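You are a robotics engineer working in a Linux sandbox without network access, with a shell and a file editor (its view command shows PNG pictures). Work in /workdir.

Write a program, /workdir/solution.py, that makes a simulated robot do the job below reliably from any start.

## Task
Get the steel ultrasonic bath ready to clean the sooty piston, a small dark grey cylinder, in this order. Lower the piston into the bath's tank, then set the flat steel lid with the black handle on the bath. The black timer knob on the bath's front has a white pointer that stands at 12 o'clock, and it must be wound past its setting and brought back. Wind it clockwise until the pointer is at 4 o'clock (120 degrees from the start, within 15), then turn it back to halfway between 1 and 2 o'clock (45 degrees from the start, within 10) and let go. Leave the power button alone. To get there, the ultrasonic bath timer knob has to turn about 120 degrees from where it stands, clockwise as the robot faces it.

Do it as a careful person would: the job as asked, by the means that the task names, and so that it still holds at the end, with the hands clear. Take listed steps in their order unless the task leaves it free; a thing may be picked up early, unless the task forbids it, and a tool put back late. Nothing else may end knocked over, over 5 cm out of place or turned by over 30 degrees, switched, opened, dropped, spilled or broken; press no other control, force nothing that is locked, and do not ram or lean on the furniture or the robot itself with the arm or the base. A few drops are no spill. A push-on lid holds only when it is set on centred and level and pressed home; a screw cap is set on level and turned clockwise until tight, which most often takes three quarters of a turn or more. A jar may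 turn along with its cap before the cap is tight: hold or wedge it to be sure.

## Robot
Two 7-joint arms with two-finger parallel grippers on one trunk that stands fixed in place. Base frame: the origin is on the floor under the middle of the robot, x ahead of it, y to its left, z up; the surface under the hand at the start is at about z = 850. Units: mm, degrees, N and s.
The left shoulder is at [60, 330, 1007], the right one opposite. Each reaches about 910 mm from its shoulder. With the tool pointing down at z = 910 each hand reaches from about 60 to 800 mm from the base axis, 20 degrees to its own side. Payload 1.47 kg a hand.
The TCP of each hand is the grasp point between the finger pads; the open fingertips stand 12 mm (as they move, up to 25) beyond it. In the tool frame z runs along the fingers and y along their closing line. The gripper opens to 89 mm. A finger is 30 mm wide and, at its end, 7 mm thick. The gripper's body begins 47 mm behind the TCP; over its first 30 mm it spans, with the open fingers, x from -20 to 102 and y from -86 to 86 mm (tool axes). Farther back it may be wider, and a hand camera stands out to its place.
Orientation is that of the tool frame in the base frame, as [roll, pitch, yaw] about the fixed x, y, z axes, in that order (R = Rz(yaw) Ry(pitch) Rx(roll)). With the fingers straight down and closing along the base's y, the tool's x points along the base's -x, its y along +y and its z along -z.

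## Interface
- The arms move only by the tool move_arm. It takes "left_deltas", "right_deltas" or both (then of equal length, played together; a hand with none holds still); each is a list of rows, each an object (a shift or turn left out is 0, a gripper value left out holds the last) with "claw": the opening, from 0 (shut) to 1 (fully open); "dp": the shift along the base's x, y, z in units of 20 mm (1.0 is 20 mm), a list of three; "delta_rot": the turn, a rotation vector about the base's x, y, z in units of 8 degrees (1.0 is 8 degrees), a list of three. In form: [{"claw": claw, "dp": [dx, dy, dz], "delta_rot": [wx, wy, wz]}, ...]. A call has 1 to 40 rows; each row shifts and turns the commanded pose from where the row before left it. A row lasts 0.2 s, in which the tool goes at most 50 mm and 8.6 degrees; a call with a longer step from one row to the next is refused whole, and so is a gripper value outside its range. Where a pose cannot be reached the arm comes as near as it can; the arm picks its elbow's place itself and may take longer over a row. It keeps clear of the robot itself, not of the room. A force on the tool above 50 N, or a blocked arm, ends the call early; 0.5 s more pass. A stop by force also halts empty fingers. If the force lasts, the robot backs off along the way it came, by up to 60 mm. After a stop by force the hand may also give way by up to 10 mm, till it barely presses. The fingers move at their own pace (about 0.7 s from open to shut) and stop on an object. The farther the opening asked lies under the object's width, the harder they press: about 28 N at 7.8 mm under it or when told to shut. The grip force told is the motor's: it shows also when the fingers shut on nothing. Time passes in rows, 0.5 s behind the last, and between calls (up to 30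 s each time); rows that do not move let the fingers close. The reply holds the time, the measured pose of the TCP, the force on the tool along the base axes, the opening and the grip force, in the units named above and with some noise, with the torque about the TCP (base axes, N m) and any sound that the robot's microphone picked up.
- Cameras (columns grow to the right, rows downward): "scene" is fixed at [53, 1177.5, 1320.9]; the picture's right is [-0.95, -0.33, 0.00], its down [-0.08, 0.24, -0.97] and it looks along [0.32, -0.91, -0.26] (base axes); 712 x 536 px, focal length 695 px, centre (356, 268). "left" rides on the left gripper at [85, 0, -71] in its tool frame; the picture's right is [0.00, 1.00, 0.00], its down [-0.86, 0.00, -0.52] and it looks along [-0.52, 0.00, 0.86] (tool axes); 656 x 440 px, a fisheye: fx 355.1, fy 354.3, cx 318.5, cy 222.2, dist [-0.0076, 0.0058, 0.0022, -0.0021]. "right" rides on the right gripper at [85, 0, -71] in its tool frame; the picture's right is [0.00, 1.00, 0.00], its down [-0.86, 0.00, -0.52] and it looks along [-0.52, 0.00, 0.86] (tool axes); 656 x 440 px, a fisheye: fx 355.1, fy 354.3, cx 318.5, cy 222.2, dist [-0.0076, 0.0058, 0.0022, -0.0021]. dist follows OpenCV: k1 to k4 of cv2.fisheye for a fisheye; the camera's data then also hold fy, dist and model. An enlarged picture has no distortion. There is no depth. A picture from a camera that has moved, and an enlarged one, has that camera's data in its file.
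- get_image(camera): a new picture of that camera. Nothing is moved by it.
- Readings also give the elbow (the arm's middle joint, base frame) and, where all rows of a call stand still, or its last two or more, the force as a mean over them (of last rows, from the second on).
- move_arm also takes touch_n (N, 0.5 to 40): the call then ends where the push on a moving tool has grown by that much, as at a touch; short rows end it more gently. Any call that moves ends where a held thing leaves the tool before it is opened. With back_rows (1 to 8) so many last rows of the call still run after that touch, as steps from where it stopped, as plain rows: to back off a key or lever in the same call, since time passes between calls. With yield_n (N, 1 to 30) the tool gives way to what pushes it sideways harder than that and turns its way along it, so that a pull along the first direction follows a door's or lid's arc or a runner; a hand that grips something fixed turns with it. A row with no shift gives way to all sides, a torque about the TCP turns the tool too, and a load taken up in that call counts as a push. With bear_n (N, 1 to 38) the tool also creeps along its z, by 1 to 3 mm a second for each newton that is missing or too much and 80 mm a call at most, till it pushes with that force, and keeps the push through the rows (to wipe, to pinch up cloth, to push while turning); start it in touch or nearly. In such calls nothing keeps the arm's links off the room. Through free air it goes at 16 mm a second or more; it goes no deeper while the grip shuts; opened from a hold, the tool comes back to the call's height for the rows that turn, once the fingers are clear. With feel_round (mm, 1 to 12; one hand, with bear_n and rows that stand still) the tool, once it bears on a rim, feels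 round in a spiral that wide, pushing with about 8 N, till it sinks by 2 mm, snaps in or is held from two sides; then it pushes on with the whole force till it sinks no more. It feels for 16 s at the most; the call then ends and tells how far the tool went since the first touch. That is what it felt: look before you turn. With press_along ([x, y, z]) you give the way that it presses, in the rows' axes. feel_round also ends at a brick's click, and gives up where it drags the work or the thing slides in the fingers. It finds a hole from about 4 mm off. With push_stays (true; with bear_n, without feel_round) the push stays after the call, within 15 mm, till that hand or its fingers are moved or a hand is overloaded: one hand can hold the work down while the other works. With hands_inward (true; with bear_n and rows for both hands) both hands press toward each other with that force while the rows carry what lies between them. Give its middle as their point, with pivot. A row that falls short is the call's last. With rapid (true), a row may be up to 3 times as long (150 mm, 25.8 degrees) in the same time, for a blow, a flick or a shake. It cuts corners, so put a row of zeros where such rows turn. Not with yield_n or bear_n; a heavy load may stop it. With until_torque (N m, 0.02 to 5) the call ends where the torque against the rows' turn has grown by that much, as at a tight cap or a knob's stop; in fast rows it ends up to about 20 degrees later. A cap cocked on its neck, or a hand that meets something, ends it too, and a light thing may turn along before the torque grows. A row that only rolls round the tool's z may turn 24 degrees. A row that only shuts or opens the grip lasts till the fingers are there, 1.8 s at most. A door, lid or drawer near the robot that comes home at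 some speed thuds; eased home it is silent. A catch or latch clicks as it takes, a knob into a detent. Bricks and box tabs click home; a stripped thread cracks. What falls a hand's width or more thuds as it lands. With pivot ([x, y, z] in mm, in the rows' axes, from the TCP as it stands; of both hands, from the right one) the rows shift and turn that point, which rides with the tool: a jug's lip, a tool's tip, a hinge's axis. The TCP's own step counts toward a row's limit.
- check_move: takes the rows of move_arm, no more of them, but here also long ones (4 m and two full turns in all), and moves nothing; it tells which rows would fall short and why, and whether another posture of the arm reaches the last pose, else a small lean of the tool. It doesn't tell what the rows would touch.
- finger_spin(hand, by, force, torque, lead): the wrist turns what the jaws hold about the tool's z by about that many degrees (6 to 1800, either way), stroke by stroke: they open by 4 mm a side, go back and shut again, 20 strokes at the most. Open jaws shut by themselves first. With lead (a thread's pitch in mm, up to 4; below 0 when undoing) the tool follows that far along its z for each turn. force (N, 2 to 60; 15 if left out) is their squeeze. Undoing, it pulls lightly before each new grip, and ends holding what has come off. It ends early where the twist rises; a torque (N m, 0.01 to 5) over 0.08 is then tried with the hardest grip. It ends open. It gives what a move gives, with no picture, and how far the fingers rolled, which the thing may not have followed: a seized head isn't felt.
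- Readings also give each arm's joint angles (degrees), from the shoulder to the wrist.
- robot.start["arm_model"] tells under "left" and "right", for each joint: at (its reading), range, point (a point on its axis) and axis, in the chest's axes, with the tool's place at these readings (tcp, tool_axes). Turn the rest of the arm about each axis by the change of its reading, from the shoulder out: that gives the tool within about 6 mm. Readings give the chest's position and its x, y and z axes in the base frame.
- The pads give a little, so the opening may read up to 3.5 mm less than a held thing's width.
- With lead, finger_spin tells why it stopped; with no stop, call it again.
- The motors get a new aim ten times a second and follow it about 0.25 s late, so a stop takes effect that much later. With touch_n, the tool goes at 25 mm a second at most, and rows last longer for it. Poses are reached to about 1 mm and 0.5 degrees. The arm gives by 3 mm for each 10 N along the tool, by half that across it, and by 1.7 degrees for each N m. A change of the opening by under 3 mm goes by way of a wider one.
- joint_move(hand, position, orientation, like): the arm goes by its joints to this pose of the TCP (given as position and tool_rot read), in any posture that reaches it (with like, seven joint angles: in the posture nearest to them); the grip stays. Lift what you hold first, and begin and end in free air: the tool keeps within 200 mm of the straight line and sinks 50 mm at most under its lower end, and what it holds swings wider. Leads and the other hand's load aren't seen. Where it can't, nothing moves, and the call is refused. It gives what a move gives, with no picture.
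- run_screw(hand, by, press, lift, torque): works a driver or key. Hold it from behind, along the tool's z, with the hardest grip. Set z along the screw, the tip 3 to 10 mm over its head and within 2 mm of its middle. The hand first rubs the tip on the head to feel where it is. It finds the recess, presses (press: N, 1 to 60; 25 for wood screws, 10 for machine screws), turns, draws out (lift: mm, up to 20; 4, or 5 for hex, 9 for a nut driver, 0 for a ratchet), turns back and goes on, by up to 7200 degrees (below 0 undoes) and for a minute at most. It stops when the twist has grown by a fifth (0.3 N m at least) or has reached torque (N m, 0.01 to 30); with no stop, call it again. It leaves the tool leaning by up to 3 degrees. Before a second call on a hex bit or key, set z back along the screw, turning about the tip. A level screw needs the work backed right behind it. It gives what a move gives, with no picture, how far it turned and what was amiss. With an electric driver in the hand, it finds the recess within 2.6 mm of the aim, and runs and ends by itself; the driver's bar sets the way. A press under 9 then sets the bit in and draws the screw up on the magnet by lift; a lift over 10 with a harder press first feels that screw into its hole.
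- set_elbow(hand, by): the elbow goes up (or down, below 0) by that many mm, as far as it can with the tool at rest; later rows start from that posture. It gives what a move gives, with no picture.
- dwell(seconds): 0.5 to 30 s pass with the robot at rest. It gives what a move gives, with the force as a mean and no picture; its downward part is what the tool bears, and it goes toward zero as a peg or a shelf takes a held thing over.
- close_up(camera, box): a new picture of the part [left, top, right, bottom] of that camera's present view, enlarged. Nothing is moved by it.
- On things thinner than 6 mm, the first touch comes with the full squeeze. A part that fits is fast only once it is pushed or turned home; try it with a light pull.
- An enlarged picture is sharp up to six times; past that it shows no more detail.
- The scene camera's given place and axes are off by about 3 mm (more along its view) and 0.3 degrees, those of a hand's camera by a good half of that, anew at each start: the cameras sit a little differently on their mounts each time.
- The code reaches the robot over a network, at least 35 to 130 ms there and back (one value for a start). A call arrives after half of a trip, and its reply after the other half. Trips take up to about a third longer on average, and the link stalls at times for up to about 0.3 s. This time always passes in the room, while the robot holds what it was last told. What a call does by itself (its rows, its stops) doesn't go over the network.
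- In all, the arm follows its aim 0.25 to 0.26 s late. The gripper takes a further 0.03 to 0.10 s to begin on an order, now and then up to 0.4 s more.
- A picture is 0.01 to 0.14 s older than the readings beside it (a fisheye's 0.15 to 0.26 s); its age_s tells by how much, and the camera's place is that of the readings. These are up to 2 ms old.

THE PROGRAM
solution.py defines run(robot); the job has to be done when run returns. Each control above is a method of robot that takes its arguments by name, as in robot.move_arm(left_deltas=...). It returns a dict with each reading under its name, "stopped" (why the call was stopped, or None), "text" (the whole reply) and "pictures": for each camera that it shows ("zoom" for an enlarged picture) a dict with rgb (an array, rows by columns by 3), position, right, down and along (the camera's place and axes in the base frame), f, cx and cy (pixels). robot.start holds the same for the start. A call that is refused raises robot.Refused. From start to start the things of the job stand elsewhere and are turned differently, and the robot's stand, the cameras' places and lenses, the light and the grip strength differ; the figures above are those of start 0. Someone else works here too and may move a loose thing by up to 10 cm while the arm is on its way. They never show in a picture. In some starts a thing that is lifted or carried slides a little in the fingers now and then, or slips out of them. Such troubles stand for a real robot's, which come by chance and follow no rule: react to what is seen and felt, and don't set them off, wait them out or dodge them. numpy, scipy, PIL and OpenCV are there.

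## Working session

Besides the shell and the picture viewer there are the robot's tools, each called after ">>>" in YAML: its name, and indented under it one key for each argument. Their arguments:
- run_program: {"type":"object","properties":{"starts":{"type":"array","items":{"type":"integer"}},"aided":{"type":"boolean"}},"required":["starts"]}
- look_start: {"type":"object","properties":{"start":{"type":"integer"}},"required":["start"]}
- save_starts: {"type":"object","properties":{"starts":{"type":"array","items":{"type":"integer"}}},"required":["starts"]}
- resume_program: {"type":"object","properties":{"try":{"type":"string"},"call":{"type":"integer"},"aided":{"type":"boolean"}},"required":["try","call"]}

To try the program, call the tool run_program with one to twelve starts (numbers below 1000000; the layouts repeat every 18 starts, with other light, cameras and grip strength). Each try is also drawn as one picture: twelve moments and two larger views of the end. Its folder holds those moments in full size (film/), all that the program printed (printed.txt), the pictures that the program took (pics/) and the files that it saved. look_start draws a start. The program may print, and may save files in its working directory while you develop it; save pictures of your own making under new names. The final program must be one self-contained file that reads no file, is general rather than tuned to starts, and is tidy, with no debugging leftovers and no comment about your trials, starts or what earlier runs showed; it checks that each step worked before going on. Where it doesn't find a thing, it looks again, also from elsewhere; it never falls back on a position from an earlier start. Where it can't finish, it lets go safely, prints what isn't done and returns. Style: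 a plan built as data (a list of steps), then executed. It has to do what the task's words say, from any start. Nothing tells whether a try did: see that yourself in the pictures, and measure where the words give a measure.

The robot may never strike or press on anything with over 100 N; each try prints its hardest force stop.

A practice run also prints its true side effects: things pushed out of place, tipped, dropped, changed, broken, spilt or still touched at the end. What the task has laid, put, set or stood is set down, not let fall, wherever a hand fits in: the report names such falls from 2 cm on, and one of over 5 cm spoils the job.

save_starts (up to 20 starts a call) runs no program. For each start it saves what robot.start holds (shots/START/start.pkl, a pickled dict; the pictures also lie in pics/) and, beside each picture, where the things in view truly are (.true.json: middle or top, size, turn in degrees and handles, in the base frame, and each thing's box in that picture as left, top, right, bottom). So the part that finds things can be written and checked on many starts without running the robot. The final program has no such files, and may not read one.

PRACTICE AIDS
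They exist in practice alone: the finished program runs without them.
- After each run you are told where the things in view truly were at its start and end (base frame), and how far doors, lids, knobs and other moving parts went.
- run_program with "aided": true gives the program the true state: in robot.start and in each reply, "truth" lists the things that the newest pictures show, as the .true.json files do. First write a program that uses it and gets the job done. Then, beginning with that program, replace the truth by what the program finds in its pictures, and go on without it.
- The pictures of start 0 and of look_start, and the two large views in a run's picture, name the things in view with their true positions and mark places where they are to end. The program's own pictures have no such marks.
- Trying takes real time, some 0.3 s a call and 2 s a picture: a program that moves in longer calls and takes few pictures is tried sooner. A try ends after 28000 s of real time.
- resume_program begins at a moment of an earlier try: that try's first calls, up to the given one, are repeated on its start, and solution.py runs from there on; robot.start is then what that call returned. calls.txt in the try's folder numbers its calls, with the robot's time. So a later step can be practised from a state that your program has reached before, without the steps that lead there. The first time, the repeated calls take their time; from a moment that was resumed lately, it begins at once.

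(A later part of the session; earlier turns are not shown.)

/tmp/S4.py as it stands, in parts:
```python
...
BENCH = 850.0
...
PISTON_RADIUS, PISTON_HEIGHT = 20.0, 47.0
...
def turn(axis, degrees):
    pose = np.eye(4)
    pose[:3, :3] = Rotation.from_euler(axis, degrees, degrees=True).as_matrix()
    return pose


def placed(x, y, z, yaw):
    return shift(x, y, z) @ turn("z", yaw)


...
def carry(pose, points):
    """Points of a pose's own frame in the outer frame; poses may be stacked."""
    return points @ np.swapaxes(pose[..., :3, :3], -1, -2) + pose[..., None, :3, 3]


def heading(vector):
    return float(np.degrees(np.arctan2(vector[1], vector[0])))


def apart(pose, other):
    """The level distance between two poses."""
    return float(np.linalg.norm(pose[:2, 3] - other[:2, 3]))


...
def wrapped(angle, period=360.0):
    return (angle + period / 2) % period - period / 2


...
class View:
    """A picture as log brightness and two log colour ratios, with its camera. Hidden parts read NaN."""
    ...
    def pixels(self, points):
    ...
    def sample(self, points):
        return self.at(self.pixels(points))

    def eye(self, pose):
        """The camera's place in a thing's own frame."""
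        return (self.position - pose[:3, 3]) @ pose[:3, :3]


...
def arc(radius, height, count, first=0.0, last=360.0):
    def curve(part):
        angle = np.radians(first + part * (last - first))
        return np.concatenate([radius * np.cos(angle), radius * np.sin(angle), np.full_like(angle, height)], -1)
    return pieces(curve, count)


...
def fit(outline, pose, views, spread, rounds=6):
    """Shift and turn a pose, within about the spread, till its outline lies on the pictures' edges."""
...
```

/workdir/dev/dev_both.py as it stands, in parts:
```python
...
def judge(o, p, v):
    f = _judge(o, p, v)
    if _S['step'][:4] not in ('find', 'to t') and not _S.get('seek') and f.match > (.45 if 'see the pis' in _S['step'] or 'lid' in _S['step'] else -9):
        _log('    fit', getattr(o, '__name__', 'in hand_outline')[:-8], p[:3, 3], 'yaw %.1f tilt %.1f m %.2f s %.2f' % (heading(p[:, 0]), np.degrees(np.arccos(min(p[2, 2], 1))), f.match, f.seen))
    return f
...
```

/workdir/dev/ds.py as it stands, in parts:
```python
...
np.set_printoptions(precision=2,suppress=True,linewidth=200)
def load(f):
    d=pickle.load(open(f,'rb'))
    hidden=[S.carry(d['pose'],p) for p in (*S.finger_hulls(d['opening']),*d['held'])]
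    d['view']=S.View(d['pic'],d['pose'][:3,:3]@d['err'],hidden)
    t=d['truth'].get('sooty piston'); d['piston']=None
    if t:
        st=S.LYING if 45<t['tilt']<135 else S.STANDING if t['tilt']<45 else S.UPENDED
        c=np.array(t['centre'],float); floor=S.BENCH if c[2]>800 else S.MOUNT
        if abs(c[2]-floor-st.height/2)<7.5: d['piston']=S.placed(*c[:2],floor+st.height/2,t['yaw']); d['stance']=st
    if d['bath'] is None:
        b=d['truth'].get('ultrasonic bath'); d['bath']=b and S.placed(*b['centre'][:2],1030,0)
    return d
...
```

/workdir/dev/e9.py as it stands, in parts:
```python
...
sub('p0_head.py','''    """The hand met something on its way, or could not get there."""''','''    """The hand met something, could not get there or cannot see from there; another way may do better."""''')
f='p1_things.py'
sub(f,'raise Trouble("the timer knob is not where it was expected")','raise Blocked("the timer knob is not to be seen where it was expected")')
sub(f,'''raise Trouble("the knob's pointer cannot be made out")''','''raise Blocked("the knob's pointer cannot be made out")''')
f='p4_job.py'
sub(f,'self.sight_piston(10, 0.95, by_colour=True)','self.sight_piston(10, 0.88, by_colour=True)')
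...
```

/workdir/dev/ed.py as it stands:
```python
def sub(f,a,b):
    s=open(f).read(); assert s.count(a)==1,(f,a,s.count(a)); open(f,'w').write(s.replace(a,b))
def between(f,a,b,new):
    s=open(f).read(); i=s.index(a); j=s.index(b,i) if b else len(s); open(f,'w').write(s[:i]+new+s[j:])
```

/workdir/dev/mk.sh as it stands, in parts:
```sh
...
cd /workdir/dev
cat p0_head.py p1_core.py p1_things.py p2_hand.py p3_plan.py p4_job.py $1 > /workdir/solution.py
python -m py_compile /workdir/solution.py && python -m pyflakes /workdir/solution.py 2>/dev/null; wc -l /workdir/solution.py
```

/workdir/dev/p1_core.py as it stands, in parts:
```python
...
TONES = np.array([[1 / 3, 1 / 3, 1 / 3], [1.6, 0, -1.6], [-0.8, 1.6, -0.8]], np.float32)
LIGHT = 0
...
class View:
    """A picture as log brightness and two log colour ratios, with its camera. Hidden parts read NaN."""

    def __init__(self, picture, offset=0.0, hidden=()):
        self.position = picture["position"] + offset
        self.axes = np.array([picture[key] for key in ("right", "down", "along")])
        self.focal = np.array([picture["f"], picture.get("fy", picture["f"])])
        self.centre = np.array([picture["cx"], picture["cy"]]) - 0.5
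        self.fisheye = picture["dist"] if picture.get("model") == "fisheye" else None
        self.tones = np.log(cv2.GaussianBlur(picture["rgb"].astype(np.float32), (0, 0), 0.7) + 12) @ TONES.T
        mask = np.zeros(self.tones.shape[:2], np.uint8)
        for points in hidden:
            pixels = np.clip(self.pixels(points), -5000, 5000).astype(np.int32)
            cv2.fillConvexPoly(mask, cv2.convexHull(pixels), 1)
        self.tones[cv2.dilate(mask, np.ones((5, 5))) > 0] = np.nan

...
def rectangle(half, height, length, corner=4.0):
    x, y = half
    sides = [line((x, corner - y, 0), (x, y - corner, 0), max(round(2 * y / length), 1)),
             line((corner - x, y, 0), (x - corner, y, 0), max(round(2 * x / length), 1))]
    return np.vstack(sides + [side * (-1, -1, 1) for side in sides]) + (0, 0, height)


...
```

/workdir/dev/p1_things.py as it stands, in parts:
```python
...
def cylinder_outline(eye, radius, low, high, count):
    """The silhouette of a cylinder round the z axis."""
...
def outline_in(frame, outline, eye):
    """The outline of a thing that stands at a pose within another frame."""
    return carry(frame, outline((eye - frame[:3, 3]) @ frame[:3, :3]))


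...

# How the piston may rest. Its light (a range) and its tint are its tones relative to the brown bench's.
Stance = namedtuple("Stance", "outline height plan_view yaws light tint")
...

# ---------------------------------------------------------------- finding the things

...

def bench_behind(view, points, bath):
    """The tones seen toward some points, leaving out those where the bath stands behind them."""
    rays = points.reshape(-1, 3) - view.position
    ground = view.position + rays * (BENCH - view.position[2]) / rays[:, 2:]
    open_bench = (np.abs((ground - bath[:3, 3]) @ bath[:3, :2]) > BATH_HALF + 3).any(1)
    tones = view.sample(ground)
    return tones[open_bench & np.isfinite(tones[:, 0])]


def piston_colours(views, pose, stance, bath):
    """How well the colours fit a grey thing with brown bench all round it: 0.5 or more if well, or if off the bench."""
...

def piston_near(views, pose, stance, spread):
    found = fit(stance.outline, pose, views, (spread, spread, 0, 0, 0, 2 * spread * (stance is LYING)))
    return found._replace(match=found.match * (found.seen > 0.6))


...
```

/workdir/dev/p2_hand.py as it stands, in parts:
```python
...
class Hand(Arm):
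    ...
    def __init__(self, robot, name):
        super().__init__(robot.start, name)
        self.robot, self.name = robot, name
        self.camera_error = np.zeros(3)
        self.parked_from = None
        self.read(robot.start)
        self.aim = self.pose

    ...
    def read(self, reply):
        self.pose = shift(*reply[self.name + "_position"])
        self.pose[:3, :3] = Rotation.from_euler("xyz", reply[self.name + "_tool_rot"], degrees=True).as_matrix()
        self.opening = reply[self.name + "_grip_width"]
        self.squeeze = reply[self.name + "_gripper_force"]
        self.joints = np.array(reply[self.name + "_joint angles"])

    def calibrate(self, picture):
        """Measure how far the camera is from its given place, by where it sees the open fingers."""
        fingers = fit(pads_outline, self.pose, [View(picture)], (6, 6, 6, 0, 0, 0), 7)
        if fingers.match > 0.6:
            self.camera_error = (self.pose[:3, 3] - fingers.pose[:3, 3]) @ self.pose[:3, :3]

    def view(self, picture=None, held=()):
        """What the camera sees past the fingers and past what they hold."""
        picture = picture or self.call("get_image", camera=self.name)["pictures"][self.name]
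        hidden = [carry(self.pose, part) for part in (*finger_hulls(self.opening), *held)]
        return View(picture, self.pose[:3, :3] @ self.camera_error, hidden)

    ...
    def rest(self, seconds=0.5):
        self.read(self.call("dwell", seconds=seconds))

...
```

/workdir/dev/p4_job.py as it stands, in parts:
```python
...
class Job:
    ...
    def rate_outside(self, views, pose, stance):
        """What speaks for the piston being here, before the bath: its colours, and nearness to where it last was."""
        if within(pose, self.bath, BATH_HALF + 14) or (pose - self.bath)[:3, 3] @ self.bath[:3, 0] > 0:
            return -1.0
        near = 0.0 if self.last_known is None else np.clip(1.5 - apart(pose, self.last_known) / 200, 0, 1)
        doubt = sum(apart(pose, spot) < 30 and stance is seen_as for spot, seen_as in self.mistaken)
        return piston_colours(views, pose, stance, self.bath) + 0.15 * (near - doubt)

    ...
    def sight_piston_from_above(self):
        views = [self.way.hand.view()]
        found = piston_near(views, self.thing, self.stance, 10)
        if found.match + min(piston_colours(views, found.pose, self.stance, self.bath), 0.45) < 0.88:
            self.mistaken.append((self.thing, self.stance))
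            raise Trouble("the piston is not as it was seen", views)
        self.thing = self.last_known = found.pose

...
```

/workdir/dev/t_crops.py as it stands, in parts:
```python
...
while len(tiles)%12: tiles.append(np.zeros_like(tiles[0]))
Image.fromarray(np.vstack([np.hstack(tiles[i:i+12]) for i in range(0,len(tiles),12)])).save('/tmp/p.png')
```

```bash
cd /workdir/dev && cat > t_miss.py <<'EOF'
from ds import *
import collections
R=pickle.load(open('cands.pkl','rb')); c=collections.Counter(); E=collections.defaultdict(list)
for r in R:
    if r['truefit'] and r['vis']>.8:
        p=r['piston']; key=(r['st'],'mount' if p[2,3]<800 else 'bench','near' if r['dist']<330 else 'far' if r['dist']<620 else 'vfar')
        same=[x for x in r['cands'] if x['st']==r['st'] and abs(x['pose'][2,3]-p[2,3])<20]
        raw=any(S.apart(x['raw'],p)<12 for x in same)
        ok=any(S.apart(x['pose'],p)<9 and (r['st']!='lyin' or abs(S.wrapped(S.heading(p[:,0])-S.heading(x['pose'][:,0]),180))<20) for x in same)
        why='ok' if ok else 'nofit' if raw else 'nofloor' if not same else 'noraw'
        c[key+(why,)]+=1
        e=(np.linalg.inv(p)@r['truefit']['pose']); E[key].append([e[0,3],e[1,3],S.wrapped(S.heading(e[:,0]),180)*(r['st']=='lyin')])
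for k in sorted(E): print(k,{w:c[k+(w,)] for w in('ok','nofit','noraw','nofloor')},'abs err p50/p90',np.percentile(np.abs(E[k]),[50,90],axis=0).round(1).tolist())
EOF
python t_miss.py
```

```text
('lyin', 'bench', 'far') {'ok': 53, 'nofit': 10, 'noraw': 1, 'nofloor': 0} abs err p50/p90 [[1.1, 1.2, 0.9], [3.6, 3.3, 4.1]]
('lyin', 'bench', 'near') {'ok': 32, 'nofit': 3, 'noraw': 2, 'nofloor': 0} abs err p50/p90 [[0.5, 1.0, 0.5], [1.6, 2.2, 1.4]]
('lyin', 'bench', 'vfar') {'ok': 3, 'nofit': 0, 'noraw': 0, 'nofloor': 0} abs err p50/p90 [[1.5, 2.7, 2.2], [3.1, 3.1, 2.7]]
('lyin', 'mount', 'far') {'ok': 17, 'nofit': 8, 'noraw': 3, 'nofloor': 16} abs err p50/p90 [[3.9, 1.1, 1.9], [8.7, 2.5, 4.4]]
('lyin', 'mount', 'near') {'ok': 12, 'nofit': 1, 'noraw': 0, 'nofloor': 6} abs err p50/p90 [[1.4, 1.2, 0.6], [2.6, 2.2, 1.1]]
('lyin', 'mount', 'vfar') {'ok': 0, 'nofit': 0, 'noraw': 0, 'nofloor': 22} abs err p50/p90 [[2.9, 2.2, 1.9], [7.4, 3.3, 7.6]]
('stan', 'bench', 'far') {'ok': 21, 'nofit': 0, 'noraw': 0, 'nofloor': 0} abs err p50/p90 [[1.3, 0.9, 0.0], [2.3, 2.4, 0.0]]
('stan', 'bench', 'near') {'ok': 35, 'nofit': 0, 'noraw': 0, 'nofloor': 0} abs err p50/p90 [[0.5, 0.6, 0.0], [1.9, 1.7, 0.0]]
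('stan', 'bench', 'vfar') {'ok': 1, 'nofit': 0, 'noraw': 0, 'nofloor': 0} abs err p50/p90 [[3.0, 1.1, 0.0], [3.0, 1.1, 0.0]]
('stan', 'mount', 'far') {'ok': 7, 'nofit': 0, 'noraw': 0, 'nofloor': 7} abs err p50/p90 [[1.4, 1.7, 0.0], [2.2, 4.0, 0.0]]
('stan', 'mount', 'near') {'ok': 7, 'nofit': 0, 'noraw': 0, 'nofloor': 0} abs err p50/p90 [[0.5, 1.1, 0.0], [1.8, 2.1, 0.0]]
('upen', 'bench', 'far') {'ok': 22, 'nofit': 0, 'noraw': 0, 'nofloor': 0} abs err p50/p90 [[1.4, 0.9, 0.0], [3.6, 2.8, 0.0]]
('upen', 'bench', 'near') {'ok': 9, 'nofit': 0, 'noraw': 0, 'nofloor': 0} abs err p50/p90 [[0.7, 0.4, 0.0], [1.2, 0.9, 0.0]]
('upen', 'bench', 'vfar') {'ok': 2, 'nofit': 0, 'noraw': 0, 'nofloor': 0} abs err p50/p90 [[2.6, 2.1, 0.0], [4.0, 3.8, 0.0]]
```

```bash
cd /workdir/dev && cat > t_cast.py <<'EOF'
from ds import *
import json, collections
from PIL import Image
def start_pic(run,hand):
    d=json.load(open(f'{run}/pics/000_{hand}.json')); d={k:np.array(v) if isinstance(v,list) else v for k,v in d.items()}
    d['rgb']=np.array(Image.open(f'{run}/pics/000_{hand}.png').convert('RGB')); return d
def cast(pic):
    v=S.View(pic); g=np.stack(np.meshgrid(np.arange(100,301,10.),np.arange(-300,301,10.),[0.]),-1).reshape(-1,3)+(*pic['position'][:2],S.BENCH)
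    return np.nanmedian(v.sample(g),0)
if __name__=='__main__':
    X=pickle.load(open('feat.pkl','rb')); C={}; H={}
    for x in X:
        run=os.path.dirname(x['f'])
        if x['f'] not in H: H[x['f']]=pickle.load(open(x['f'],'rb'))['hand']
        k=(run,H[x['f']])
        if k not in C: C[k]=cast(start_pic(*k))
        x['cL'],x['c1'],x['c2']=np.array([x['bL'],x['b1'],x['b2']])-C[k]; x['cb']=x['bench1']-C[k][1]
    pickle.dump(X,open('feat.pkl','wb'))
    for st in ('stan','upen','lyin'):
        for mount in (0,1):
            sel=[x for x in X if x['st']==st and x['lab']==1 and x['rank']==-1 and (x['pose'][2,3]<800)==mount]
            if sel: print(st,mount,len(sel),*[f"\n   {k} {np.nanpercentile([x[k] for x in sel],[0,3,10,50,90,97,100])}" for k in('cL','c1','c2','cb')])
EOF
python t_cast.py; ls ../shots | wc -l
```

```text
38Traceback (most recent call last):
  File "/workdir/dev/t_cast.py", line 16, in <module>
    if k not in C: C[k]=cast(start_pic(*k))
                             ~~~~~~~~~^^^^
  File "/workdir/dev/t_cast.py", line 5, in start_pic
    d=json.load(open(f'{run}/pics/000_{hand}.json')); d={k:np.array(v) if isinstance(v,list) else v for k,v in d.items()}
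                ~~~~^^^^^^^^^^^^^^^^^^^^^^^^^^^^^^^
FileNotFoundError: [Errno 2] No such file or directory: '/workdir/runs/012_start17/pics/000_left.json'
```

```bash
cd /workdir/dev && sed -i "s|if k not in C: C\[k\]=cast(start_pic(\*k))|if k not in C: C[k]=cast(start_pic(*k)) if os.path.exists(f'{run}/pics/000_left.json') else np.full(3,np.nan)|" t_cast.py && python t_cast.py
```

```text
stan 0 58 
   cL [-0.83 -0.74 -0.6  -0.24  0.03  0.31  0.57] 
   c1 [-0.42 -0.39 -0.38 -0.35 -0.33 -0.32 -0.31] 
   c2 [0.02 0.02 0.03 0.03 0.04 0.04 0.04] 
   cb [-0.05 -0.04 -0.02  0.01  0.03  0.04  0.04]
stan 1 21 
   cL [-0.49 -0.38 -0.3  -0.17  0.19  0.31  0.32] 
   c1 [-0.42 -0.41 -0.39 -0.35 -0.33 -0.3  -0.29] 
   c2 [0.02 0.02 0.03 0.03 0.03 0.03 0.03] 
   cb [-0.28 -0.17 -0.03  0.03  0.06  0.08  0.09]
upen 0 36 
   cL [-0.31 -0.25 -0.17  0.29  0.6   0.82  0.92] 
   c1 [-0.44 -0.42 -0.4  -0.33 -0.21 -0.2  -0.18] 
   c2 [-0.01  0.    0.02  0.03  0.04  0.04  0.05] 
   cb [-0.02 -0.02 -0.01  0.01  0.03  0.04  0.04]
lyin 0 108 
   cL [-0.36 -0.04  0.05  0.27  0.43  0.47  0.71] 
   c1 [-0.42 -0.39 -0.37 -0.33 -0.25 -0.17 -0.05] 
   c2 [-0.01 -0.    0.02  0.03  0.03  0.03  0.04] 
   cb [-0.04 -0.03 -0.02  0.01  0.03  0.04  0.05]
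lyin 1 84 
   cL [-0.46 -0.45 -0.28  0.07  0.44  0.51  0.62] 
   c1 [-0.47 -0.41 -0.41 -0.37 -0.33 -0.31 -0.3 ] 
   c2 [0.02 0.02 0.02 0.03 0.03 0.04 0.04] 
   cb [-0.29 -0.02 -0.01  0.02  0.05  0.07  0.09]
```

```bash
cd /workdir/dev && cat > t_rate.py <<'EOF'
import pickle, numpy as np, collections
np.set_printoptions(precision=2,suppress=True,linewidth=200)
X=[x for x in pickle.load(open('feat.pkl','rb')) if np.isfinite(x['c1']) and x['seen']>.6]
cl=lambda v,a,b:float(np.clip(np.nan_to_num((v-a)/(b-a)),0,1))
def old(x): return x['m']*x['seen']+x['col']
def new(x):
    g=np.hypot(x['c1']+.35,x['c2']-.03)+x['tv']
    if x['st']=='stan': s=cl(x['sd'],0,.15)*cl(x['smooth'],.16,.06)
    elif x['st']=='upen': s=cl(x['rim'],0,.4)
    else: s=cl(x['ridge2']-3*x['along'],0,.7)*cl(x['ends'],0,.35)
    return x['m']*x['seen']+W*s-K*g
for nm,fn,W,K in (('old',old,0,0),('new',new,.6,2),('new',new,.8,1.5),('new',new,.6,1.5),('new',new,.6,3)):
    print(nm,W,K)
    for st in('stan','upen','lyin'):
        T=[fn(x) for x in X if x['st']==st and x['lab']==1 and x['rank']==-1 and x['seen']>.9]
        byv=collections.defaultdict(lambda:-9)
        for x in X:
            if x['st']==st and x['lab']==0: byv[x['f']]=max(byv[x['f']],np.nan_to_num(fn(x),nan=-9))
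        print('  ',st,'true',np.nanpercentile(T,[0,3,10,25,50]),'best false per view',np.percentile(list(byv.values()),[50,75,90,97,100]))
W,K=.6,2
F=sorted([x for x in X if x['lab']==0],key=lambda x:-np.nan_to_num(new(x),nan=-9))[:48]
T=sorted([x for x in X if x['lab']==1 and x['rank']==-1 and x['seen']>.9],key=lambda x:np.nan_to_num(new(x),nan=9))[:24]
from ds import *
from PIL import Image
ST={'stan':S.STANDING,'upen':S.UPENDED,'lyin':S.LYING}; tiles=[]
for x in F+T:
    d=load(x['f']); v=d['view']; p=v.pixels(x['pose'][:3,3]); r=int(355*55/x['dist'])
    im=cv2.resize(cv2.getRectSubPix(d['pic']['rgb'],(2*r,2*r),tuple(map(float,p))),(110,110),interpolation=cv2.INTER_CUBIC); im=(255*(im/255.)**.75).astype(np.uint8)
    for q in ((v.pixels(S.carry(x['pose'],ST[x['st']].outline(v.eye(x['pose']))[:,2]))-p)*55/r+55): cv2.circle(im,tuple(map(int,q)),1,(255,0,0),-1)
    cv2.putText(im,f"{x['st'][0]} {new(x):.2f} {'M' if x['pose'][2,3]<800 else ''}",(2,12),0,.42,(255,255,0) if x['lab']==0 else (0,255,0),1); tiles.append(im)
Image.fromarray(np.vstack([np.hstack(tiles[i:i+12]) for i in range(0,len(tiles),12)])).save('/tmp/p.png')
EOF
python t_rate.py
```

```text
old 0 0
   stan true [1.04 1.2  1.25 1.33 1.42] best false per view [0.64 0.84 0.95 1.02 1.06]
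   upen true [-0.17  0.35  0.57  1.15  1.41] best false per view [0.55 0.8  0.97 1.08 1.17]
   lyin true [0.62 0.91 1.03 1.17 1.27] best false per view [0.86 0.98 1.04 1.08 1.28]
new 0.6 2
   stan true [0.94 1.08 1.24 1.31 1.37] best false per view [0.73 0.86 0.98 1.13 1.24]
   upen true [0.68 0.87 1.01 1.21 1.34] best false per view [0.3  0.41 0.51 0.67 0.97]
   lyin true [-0.    0.58  0.89  0.99  1.11] best false per view [0.45 0.53 0.57 0.64 0.69]
new 0.8 1.5
   stan true [1.03 1.19 1.44 1.54 1.59] best false per view [0.94 1.09 1.21 1.35 1.46]
   upen true [0.88 1.11 1.25 1.46 1.57] best false per view [0.37 0.48 0.69 0.89 1.17]
   lyin true [0.41 0.91 1.07 1.24 1.33] best false per view [0.5  0.57 0.62 0.68 0.83]
new 0.6 1.5
   stan true [0.97 1.09 1.27 1.34 1.39] best false per view [0.78 0.9  1.02 1.16 1.26]
   upen true [0.77 0.98 1.1  1.26 1.37] best false per view [0.36 0.46 0.58 0.73 1.01]
   lyin true [0.26 0.74 0.93 1.05 1.14] best false per view [0.5  0.57 0.61 0.68 0.72]
new 0.6 3
   stan true [0.9  1.02 1.19 1.26 1.33] best false per view [0.63 0.79 0.89 1.05 1.2 ]
   upen true [0.5  0.67 0.85 1.12 1.27] best false per view [0.19 0.32 0.41 0.52 0.88]
   lyin true [-0.53  0.39  0.76  0.87  1.04] best false per view [0.37 0.46 0.51 0.57 0.65]
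```

View /tmp/p.png

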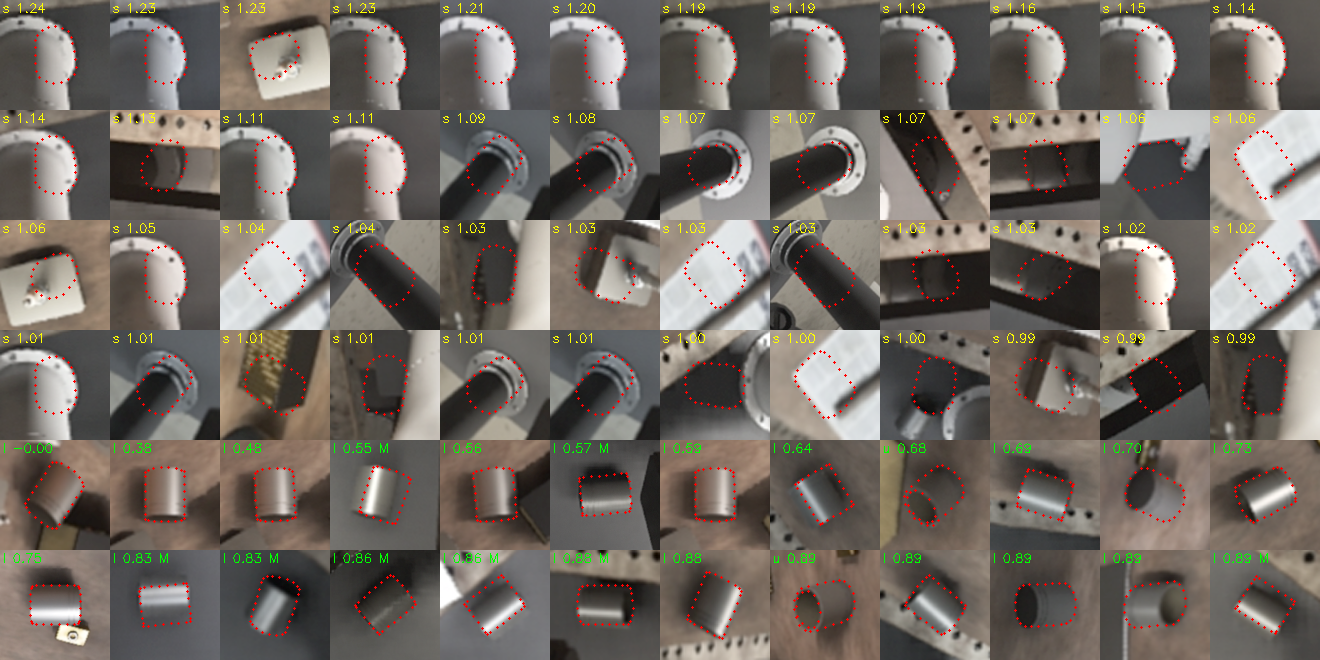

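```bash
cd /workdir/dev && cat > t_stan.py <<'EOF'
from ds import *
import collections, warnings; warnings.simplefilter('ignore')
from scipy.optimize import minimize
X=[x for x in pickle.load(open('feat.pkl','rb')) if np.isfinite(x['c1']) and x['seen']>.6 and x['st']=='stan' and x['lab']>=0 and (x['lab']==0 and np.hypot(x['c1']+.35,x['c2']-.03)<.25 and x['m']>.45 or x['rank']==-1)]
byf=collections.defaultdict(list)
for x in X: byf[x['f']].append(x)
for f,xs in byf.items():
    v=load(f)['view']
    for x in xs:
        P=np.array([S.arc(r,22.5,4).reshape(-1,3) for r in (5,10,15,24)]); T=v.sample(S.carry(x['pose'],P))
        d=np.linalg.norm(T[2]-T[3],axis=-1)
        for q in (10,20,30): x['ring%d'%q]=np.nanpercentile(d,q)
        L=T[:3,:,0].ravel(); A=np.c_[np.ones(60),P[:3,:,:2].reshape(-1,2)/15]
        if np.isfinite(L).all():
            c=np.linalg.lstsq(A,L,rcond=None)[0]; x['slope']=np.hypot(c[1],c[2]); x['res']=(L-A@c).std()
        else: x['slope']=x['res']=np.nan
        x['dome']=T[0,:,0].mean()-T[2,:,0].mean()
        x['g']=np.nanmean(np.linalg.norm(T[:3,:,1:]-(x['b1']-x['c1'],x['b2']-x['c2'])-(-.35,.03),axis=-1))
        x['crown']=S.judge(lambda eye:S.arc(19.3,22.3,16),x['pose'],[v]).match
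pickle.dump(X,open('stan.pkl','wb'))
for nm,sel in (('true',[x for x in X if x['lab']==1]),('false',[x for x in X if x['lab']==0 and x['m']>.55 and x['g']<.12])):
    print(nm,len(sel),*[f"\n   {k} {np.nanpercentile([x[k] for x in sel],[0,3,10,50,90,97,100])}" for k in('m','cL','g','ring10','ring20','ring30','slope','res','dome','crown','sd','smooth')])
EOF
python t_stan.py
```

```text
true 78 
   m [0.65 0.66 0.77 0.86 0.93 0.94 0.95] 
   cL [-0.83 -0.73 -0.54 -0.2   0.11  0.32  0.57] 
   g [0.01 0.02 0.02 0.03 0.04 0.06 0.07] 
   ring10 [0.06 0.09 0.09 0.23 0.33 0.36 0.39] 
   ring20 [0.08 0.11 0.12 0.28 0.39 0.42 0.46] 
   ring30 [0.11 0.12 0.17 0.33 0.43 0.46 0.51] 
   slope [0.03 0.12 0.26 0.47 0.57 0.65 0.86] 
   res [0.02 0.03 0.05 0.1  0.14 0.2  0.22] 
   dome [-0.09 -0.08 -0.06  0.03  0.17  0.26  0.42] 
   crown [0.62 0.67 0.71 0.9  0.96 0.97 1.  ] 
   sd [0.05 0.09 0.17 0.26 0.32 0.36 0.45] 
   smooth [0.01 0.02 0.02 0.04 0.06 0.07 0.09]
false 320 
   m [0.55 0.55 0.56 0.6  0.69 0.73 0.76] 
   cL [-1.43 -1.01 -0.84 -0.39  0.67  1.01  1.1 ] 
   g [0.02 0.03 0.04 0.08 0.11 0.11 0.12] 
   ring10 [0.01 0.01 0.01 0.03 0.09 0.13 0.41] 
   ring20 [0.01 0.02 0.03 0.05 0.15 0.22 0.45] 
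   ring30 [0.01 0.03 0.04 0.14 0.27 0.33 0.5 ] 
   slope [0.   0.01 0.02 0.1  0.53 0.64 1.24] 
   res [0.   0.01 0.01 0.07 0.24 0.3  0.41] 
   dome [-0.58 -0.43 -0.27 -0.02  0.1   0.19  0.49] 
   crown [0.1  0.21 0.33 0.52 0.66 0.72 0.85] 
   sd [0.   0.01 0.02 0.08 0.34 0.43 0.74] 
   smooth [0.   0.01 0.01 0.02 0.1  0.13 0.33]
```

```bash
cd /workdir/dev && cat > t_stan2.py <<'EOF'
import pickle, numpy as np, collections
np.set_printoptions(precision=2,suppress=True,linewidth=200)
X=pickle.load(open('stan.pkl','rb'))
cl=lambda v,a,b:float(np.clip(np.nan_to_num((v-a)/(b-a)),0,1))
Fs={'ring20':lambda x:cl(x['ring20'],0,.2),'ring20*sd':lambda x:cl(x['ring20'],0,.2)*cl(x['sd'],0,.15),
 'r20 .15*sd':lambda x:cl(x['ring20'],0,.15)*cl(x['sd'],0,.15),
 'ring10*sd':lambda x:cl(x['ring10'],0,.15)*cl(x['sd'],0,.15),
 'ring10*slope':lambda x:cl(x['ring10'],0,.15)*cl(x['slope']-x['res'],0,.2),
 'ring10 .2*slope':lambda x:cl(x['ring10'],0,.2)*cl(x['slope']-x['res'],0,.2),
 'ring10*(sd-smooth)':lambda x:cl(x['ring10'],0,.15)*cl(x['sd']-2*x['smooth'],0,.12),
 'ring10':lambda x:cl(x['ring10'],0,.2),}
for nm,s in Fs.items():
    fn=lambda x:x['m']*x['seen']+.6*s(x)-2*x['g']
    T=[fn(x) for x in X if x['lab']==1 and x['seen']>.9]; byv=collections.defaultdict(lambda:-9)
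    for x in X:
        if x['lab']==0: byv[x['f']]=max(byv[x['f']],np.nan_to_num(fn(x),nan=-9))
    print(f'{nm:20}','true',np.nanpercentile(T,[0,3,10,25,50]),'false',np.percentile(list(byv.values()),[50,75,90,97,99,100]))
EOF
python t_stan2.py
```

```text
ring20               true [0.84 0.98 1.13 1.34 1.38] false [0.71 0.87 0.97 1.06 1.14 1.18]
ring20*sd            true [0.84 0.97 1.04 1.33 1.38] false [0.68 0.86 0.96 1.06 1.14 1.18]
r20 .15*sd           true [0.95 1.02 1.12 1.34 1.39] false [0.75 0.92 1.02 1.15 1.18 1.19]
ring10*sd            true [0.89 0.97 1.08 1.31 1.38] false [0.59 0.75 0.89 0.99 1.06 1.15]
ring10*slope         true [0.84 0.92 1.04 1.24 1.38] false [0.5  0.68 0.84 0.97 1.01 1.15]
ring10 .2*slope      true [0.8  0.88 0.99 1.17 1.37] false [0.47 0.61 0.78 0.87 0.93 1.02]
ring10*(sd-smooth)   true [0.87 0.94 1.03 1.23 1.37] false [0.49 0.65 0.84 0.96 1.   1.13]
ring10               true [0.8  0.93 1.06 1.24 1.37] false [0.57 0.68 0.8  0.89 0.97 1.06]
```

```bash
cd /workdir/dev && cat > t_ly.py <<'EOF'
from ds import *
from multiprocessing import Pool
import warnings; warnings.simplefilter('ignore')
H,Rr=S.PISTON_HEIGHT,S.PISTON_RADIUS
def mk(radius,lo,hi,count,ends,flanks=1):
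    def cyl(eye):
        parts=[S.cylinder_outline(eye,radius,lo,hi,count)]
        if ends:
            toward=S.heading(eye)
            for h,faces in((lo,eye[2]<lo-ends*.0),(hi,eye[2]>hi)):
                if faces and abs(eye[2])>ends*np.linalg.norm(eye): parts.append(S.arc(radius,h,count//2-1,toward-80,toward+80))
        return np.vstack(parts)
    return lambda eye:S.outline_in(S.turn('x',90),cyl,eye)
V={'A':S.lying_outline,'sym':mk(19.1,-23,23,16,0),'B':mk(19.1,-23,23,16,.2),'B24':mk(19.1,-23,23,24,.2),'Br18.5':mk(18.5,-23,23,16,.2),'Br19.7':mk(19.7,-23,23,16,.2)}
def one(r):
    d=load(r['f']); v=d['view']; p=r['piston']; rng=np.random.default_rng(0); out={}
    starts=[p@S.placed(*rng.uniform(-7,7,2),0,rng.uniform(-10,10)) for _ in range(4)]
    for k,o in V.items():
        out[k]=[]
        for s in starts:
            f=S.fit(o,s,[v],(9,9,0,0,0,18)); e=np.linalg.inv(p)@f.pose
            out[k].append((e[0,3],e[1,3],S.heading(e[:,0]),f.match))
    return out
if __name__=='__main__':
    R=[r for r in pickle.load(open('cands.pkl','rb')) if r['st']=='lyin' and r['vis']>.9 and r['dist']<620]
    with Pool(2) as p: O=p.map(one,R,4)
    for nm,sel in(('near bench',lambda r:r['dist']<330 and r['z']>800),('near mount',lambda r:r['dist']<330 and r['z']<800),('far bench',lambda r:r['dist']>=330 and r['z']>800),('far mount',lambda r:r['dist']>=330 and r['z']<800)):
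        print(nm,sum(map(sel,R)))
        for k in V:
            E=np.abs(np.vstack([o[k] for o,r in zip(O,R) if sel(r)]))
            print(f'   {k:8} ok {np.mean((np.hypot(E[:,0],E[:,1])<6)&(E[:,2]<10)):.2f}',np.percentile(E,[50,90],axis=0).round(2).tolist())
EOF
export OMP_NUM_THREADS=1 OPENBLAS_NUM_THREADS=1; python t_ly.py
```

```text
near bench 37
   A        ok 0.90 [[0.71, 0.94, 0.53, 0.79], [5.74, 2.26, 2.01, 0.89]]
   sym      ok 0.89 [[0.71, 0.74, 0.51, 0.79], [6.02, 1.97, 2.09, 0.88]]
   B        ok 0.90 [[0.7, 0.83, 0.51, 0.8], [5.73, 1.94, 1.34, 0.88]]
   B24      ok 0.87 [[0.71, 0.8, 0.51, 0.79], [6.2, 1.93, 1.13, 0.87]]
   Br18.5   ok 0.89 [[1.33, 0.75, 0.49, 0.71], [7.05, 1.93, 1.48, 0.8]]
   Br19.7   ok 0.92 [[0.77, 0.84, 0.4, 0.81], [3.64, 2.0, 0.93, 0.93]]
near mount 19
   A        ok 0.82 [[1.73, 1.21, 0.66, 0.65], [9.28, 2.22, 3.97, 0.79]]
   sym      ok 0.84 [[1.68, 1.01, 0.68, 0.67], [8.96, 2.0, 3.28, 0.79]]
   B        ok 0.84 [[1.66, 1.01, 0.46, 0.69], [8.96, 2.0, 3.28, 0.8]]
   B24      ok 0.84 [[1.71, 0.96, 0.47, 0.68], [9.19, 2.18, 2.67, 0.8]]
   Br18.5   ok 0.87 [[1.75, 1.05, 0.49, 0.71], [7.64, 2.1, 2.5, 0.76]]
   Br19.7   ok 0.83 [[1.58, 1.01, 0.47, 0.66], [9.96, 2.24, 2.03, 0.78]]
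far bench 64
   A        ok 0.73 [[1.86, 1.33, 1.37, 0.66], [9.59, 3.28, 5.52, 0.8]]
   sym      ok 0.73 [[1.86, 1.27, 1.39, 0.66], [10.01, 2.94, 6.21, 0.8]]
   B        ok 0.75 [[1.86, 1.14, 0.93, 0.67], [9.41, 2.84, 5.3, 0.81]]
   B24      ok 0.74 [[1.92, 1.2, 1.09, 0.67], [9.63, 2.78, 5.35, 0.81]]
   Br18.5   ok 0.76 [[1.81, 1.29, 1.26, 0.68], [9.76, 2.86, 4.87, 0.83]]
   Br19.7   ok 0.70 [[2.36, 1.11, 0.97, 0.68], [9.53, 2.82, 5.51, 0.8]]
far mount 44
   A        ok 0.38 [[7.69, 1.38, 2.03, 0.62], [13.38, 3.4, 6.25, 0.77]]
   sym      ok 0.40 [[7.53, 1.56, 1.8, 0.63], [13.52, 3.03, 6.7, 0.77]]
   B        ok 0.47 [[6.13, 1.27, 1.46, 0.65], [12.46, 2.72, 5.51, 0.78]]
   B24      ok 0.48 [[6.25, 1.54, 1.55, 0.65], [12.14, 2.69, 4.76, 0.78]]
   Br18.5   ok 0.55 [[5.22, 1.57, 1.5, 0.68], [11.95, 2.78, 3.95, 0.79]]
   Br19.7   ok 0.40 [[7.76, 1.38, 1.39, 0.64], [13.04, 2.77, 5.63, 0.78]]
```

```bash
cd /workdir/dev && python - <<'EOF'
from ed import *
s=open('p1_things.py').read()
a=s.index("# How the piston may rest."); b=s.index("# ---------------------------------------------------------------- finding the things")
s=s[:a]+'''def rings(view, pose, *radii):
    """The tones on circles at the top of the upright piston."""
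    return [view.sample(carry(pose, arc(radius, PISTON_HEIGHT / 2 - 0.5, 4).reshape(-1, 3))) for radius in radii]


def crown_marks(view, pose):
    """Standing, the piston shows a crown that stands out all round."""
    crown, beyond = rings(view, pose, 15, 24)
    return crown, np.percentile(np.nan_to_num(np.linalg.norm(crown - beyond, axis=-1), nan=0.1), 10) / 0.2


def rim_marks(view, pose):
    """Upside down, it shows a bright rim round a dark hollow."""
    rim, hollow = rings(view, pose, 18, 13)
    return rim, np.percentile((rim - hollow)[:, LIGHT], 30) / 0.4


def flank_marks(view, pose):
    """Lying, it shows a gleam that runs evenly along it and stops short at both ends."""
    eye = view.eye(pose)
    angles = np.arctan2(eye[0], eye[2]) + np.linspace(-0.93, 0.93, 11)[:, None]
    along = np.r_[-28, np.linspace(-17, 17, 9), 28]
    points = np.broadcast_arrays(PISTON_RADIUS * np.sin(angles), along, PISTON_RADIUS * np.cos(angles))
    tones = view.sample(carry(pose, np.stack(points, -1)))
    light = tones[:, 1:-1, LIGHT]
    bands = light.mean(1)
    gleam = bands.max() - bands[[0, -1]].mean() - 3 * (light - bands[:, None] - light.mean(0)).std()
    ends = np.linalg.norm(tones[:, [0, -1]] - tones[:, [1, -2]], axis=-1).mean(0).min()
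    return tones[2:-2, 1:-1], min(gleam / 0.7, 1) * min(ends / 0.35, 1)


# How the piston may rest. Its marks give the tones of its bare metal and how plain they are, 1 being very plain.
Stance = namedtuple("Stance", "outline marks height plan_view yaws")
ROUND, OBLONG = arc(PISTON_RADIUS, PISTON_HEIGHT / 2, 12), rectangle((PISTON_RADIUS, PISTON_HEIGHT / 2), 4, 10, 0)
STANDING = Stance(standing_outline, crown_marks, PISTON_HEIGHT, ROUND, [0])
UPENDED = Stance(upended_outline, rim_marks, PISTON_HEIGHT, ROUND, [0])
LYING = Stance(lying_outline, flank_marks, 2 * PISTON_RADIUS, OBLONG, range(-90, 90, 10))

# The tint of grey metal, as against that of the brown bench.
GREY = np.array([-0.35, 0.03])


'''+s[b:]
a=s.index("def bench_behind("); b=s.index("def piston_near(")
s=s[:a]+'''def piston_looks(views, pose, stance):
    """How much a thing looks like the piston: up to 0.6 for plain marks, less for any colour."""
    ratings = []
    for view in views:
        metal, plain = stance.marks(view, pose)
        ratings.append(0.6 * np.clip(plain, 0, 1) - 2 * np.linalg.norm(metal[..., 1:] - GREY, axis=-1).mean())
    return max(filter(np.isfinite, ratings), default=-1.0)


'''+s[b:]
open('p1_things.py','w').write(s)
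sub('p1_core.py','''    """A picture as log brightness and two log colour ratios, with its camera. Hidden parts read NaN."""

    def __init__(self, picture, offset=0.0, hidden=()):''','''    """A picture as log brightness and two log colour ratios, less a base tone, and its camera. Hidden parts are NaN."""

    def __init__(self, picture, offset=0.0, hidden=(), base=0.0):''')
sub('p1_core.py','''+ 12) @ TONES.T
''','''+ 12) @ TONES.T - base
''')
sub('p2_hand.py','''        self.camera_error = np.zeros(3)
''','''        self.camera_error, self.bench_tone = np.zeros(3), 0.0
''')
sub('p2_hand.py','''        """Measure how far the camera is from its given place, by where it sees the open fingers."""
        fingers = fit(pads_outline, self.pose, [View(picture)], (6, 6, 6, 0, 0, 0), 7)
''','''        """Measure the camera's colours by the bench under it, and its true place by the open fingers."""
        view = View(picture)
        ahead = np.array(list(product(range(100, 301, 10), range(-300, 301, 10), [0])))
        self.bench_tone = np.nanmedian(view.sample(ahead + (*view.position[:2], BENCH)), axis=0)
        fingers = fit(pads_outline, self.pose, [view], (6, 6, 6, 0, 0, 0), 7)
''')
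sub('p2_hand.py','self.camera_error, hidden)','self.camera_error, hidden, self.bench_tone)')
sub('p4_job.py','piston_colours(views, pose, stance, self.bath) + 0.15','piston_looks(views, pose, stance) + 0.15')
sub('p4_job.py','min(piston_colours(views, found.pose, self.stance, self.bath), 0.45)','piston_looks(views, found.pose, self.stance)')
sub('p4_job.py','its colours, and nearness','its looks, and nearness')
# dataset loader: bench tone from the start picture
s=open('ds.py').read()
s=s.replace("d['view']=S.View(d['pic'],d['pose'][:3,:3]@d['err'],hidden)","d['view']=S.View(d['pic'],d['pose'][:3,:3]@d['err'],hidden,bench(os.path.dirname(f),d['hand']))")
s=s.replace("def load(f):","""import json, functools
from PIL import Image
def start_pic(run,hand):
    d=json.load(open(f'{run}/pics/000_{hand}.json')); d={k:np.array(v) if isinstance(v,list) else v for k,v in d.items()}
    d['rgb']=np.array(Image.open(f'{run}/pics/000_{hand}.png').convert('RGB')); return d
@functools.cache
def bench(run,hand):
    if not os.path.exists(f'{run}/pics/000_{hand}.json'): return np.float32([4.4,.46,0])
    v=S.View(start_pic(run,hand)); a=np.array(list(S.product(range(100,301,10),range(-300,301,10),[0])))
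    return np.nanmedian(v.sample(a+(*v.position[:2],S.BENCH)),axis=0)
def load(f):""")
open('ds.py','w').write(s)
EOF
awk 'length>120' p*.py
cat > t_rate2.py <<'EOF'
from ds import *
from multiprocessing import Pool
import collections
ST={'stan':S.STANDING,'upen':S.UPENDED,'lyin':S.LYING}
def label(r,v,c):
    if r['piston'] is None: return 0
    p=r['piston']; ray=lambda q:(q[:3,3]-v.position)/np.linalg.norm(q[:3,3]-v.position)
    if np.linalg.norm(ray(p)-ray(c['pose']))*r['dist']>35: return 0
    return 1 if S.apart(p,c['pose'])<16 and c['st']==r['st'] and abs(p[2,3]-c['pose'][2,3])<20 and (c['st']!='lyin' or abs(S.wrapped(S.heading(p[:,0])-S.heading(c['pose'][:,0]),180))<20) else -1
def one(r):
    v=load(r['f'])['view']; out=[]
    for c in r['cands']:
        st=ST[c['st']]
        out.append(dict(c,f=r['f'],lab=label(r,v,c),pre=S.piston_looks([v],c['raw'],st),look=S.piston_looks([v],c['pose'],st),dist=np.linalg.norm(c['pose'][:3,3]-v.position)))
        out[-1]['score']=out[-1]['look']+c['match']*c['seen']
    return out
if __name__=='__main__':
    R=[r for r in pickle.load(open('cands.pkl','rb')) if '012_' not in r['f']]
    with Pool(2) as p: O=p.map(one,R,4)
    pickle.dump((R,O),open('rated.pkl','wb'))
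    for st in ST:
        T=[max((c['score'] for c in o if c['lab']==1),default=-1) for r,o in zip(R,O) if r['st']==st and r['vis']>.9 and r['dist']<620 and any(abs(c['pose'][2,3]-r['z'])<20 for c in o)]
        P=[max(o,key=lambda c:c['score']*(c['lab']==1))['pre'] for r,o in zip(R,O) if r['st']==st and any(c['lab']==1 and c['score']>.8 for c in o)]
        F=[max((c['score'] for c in o if c['lab']==0 and c['st']==st),default=-1) for o in O]
        print(st,len(T),'true',np.percentile(T,[0,3,10,25,50]),'pre',np.percentile(P,[0,3,10]),'false',np.percentile(F,[50,75,90,97,99,100]))
    c=collections.Counter()
    for r,o in zip(R,O):
        if r['vis']>.9 and r['dist']<620 and o:
            b=max(o,key=lambda c:c['score']); fl=any(abs(c['pose'][2,3]-r['z'])<20 for c in o)
            c[r['st'],'mount' if r['z']<800 else 'bench',fl,b['lab'] if b['score']>.85 else 'none']+=1
    for k in sorted(c,key=str): print(k,c[k])
    print('prefilter pass',[np.mean([c['pre']>t for o in O for c in o]).round(2) for t in(-.5,-.4,-.3,-.2,-.1)])
EOF
export OMP_NUM_THREADS=1 OPENBLAS_NUM_THREADS=1; python t_rate2.py
```

```text
stan 70 true [0.82 0.89 1.06 1.31 1.38] pre [0.14 0.16 0.21] false [0.55 0.66 0.78 0.87 0.93 1.08]
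upen 31 true [0.72 0.93 1.06 1.3  1.38] pre [-0.09  0.06  0.24] false [0.36 0.46 0.59 0.72 0.77 0.85]
lyin 140 true [-1.    0.16  0.63  0.94  1.11] pre [-0.3  -0.22  0.06] false [0.5  0.59 0.68 0.74 0.78 0.79]
('lyin', 'bench', True, 'none') 17
('lyin', 'bench', True, -1) 6
('lyin', 'bench', True, 1) 76
('lyin', 'mount', False, 'none') 17
('lyin', 'mount', False, -1) 4
('lyin', 'mount', False, 0) 1
('lyin', 'mount', True, 'none') 4
('lyin', 'mount', True, 1) 37
('stan', 'bench', True, 1) 56
('stan', 'mount', False, 'none') 7
('stan', 'mount', True, 'none') 1
('stan', 'mount', True, 1) 13
('upen', 'bench', True, 'none') 1
('upen', 'bench', True, -1) 1
('upen', 'bench', True, 1) 29
prefilter pass [np.float64(0.58), np.float64(0.52), np.float64(0.46), np.float64(0.36), np.float64(0.16)]
```

```bash
cd /workdir/dev && cat > t_show.py <<'EOF'
from ds import *
from PIL import Image
ST={'stan':S.STANDING,'upen':S.UPENDED,'lyin':S.LYING}; tiles=[]
R,O=pickle.load(open('rated.pkl','rb'))
for r,o in zip(R,O):
    if r['vis']>.9 and r['dist']<620 and o and any(abs(c['pose'][2,3]-r['z'])<20 for c in o):
        b=max(o,key=lambda c:c['score'])
        if b['lab']==1 and b['score']>.85: continue
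        x=max(o,key=lambda c:c['score']-9*(c['lab']==0)); d=load(r['f']); v=d['view']; p=v.pixels(r['piston'][:3,3]); q0=int(355*55/r['dist'])
        im=cv2.resize(cv2.getRectSubPix(d['pic']['rgb'],(2*q0,2*q0),tuple(map(float,p))),(160,160),interpolation=cv2.INTER_CUBIC); im=(255*(im/255.)**.75).astype(np.uint8)
        for q in ((v.pixels(S.carry(x['pose'],ST[x['st']].outline(v.eye(x['pose']))[:,2]))-p)*80/q0+80): cv2.circle(im,tuple(map(int,q)),1,(255,0,0),-1)
        t=r['truefit']; tl=S.piston_looks([v],t['pose'],ST[t['st']])
        cv2.putText(im,f"{x['st'][0]} {x['match']:.2f}{x['look']:+.2f} d{r['dist']:.0f}",(2,12),0,.42,(255,255,0),1); cv2.putText(im,f"{t['st'][0]} {t['match']:.2f}{tl:+.2f}",(2,155),0,.42,(0,255,0),1); tiles.append(im)
while len(tiles)%8: tiles.append(np.zeros_like(tiles[0]))
Image.fromarray(np.vstack([np.hstack(tiles[i:i+8]) for i in range(0,len(tiles),8)])).save('/tmp/p.png')
EOF
python t_show.py
```

```text
(no output)
```

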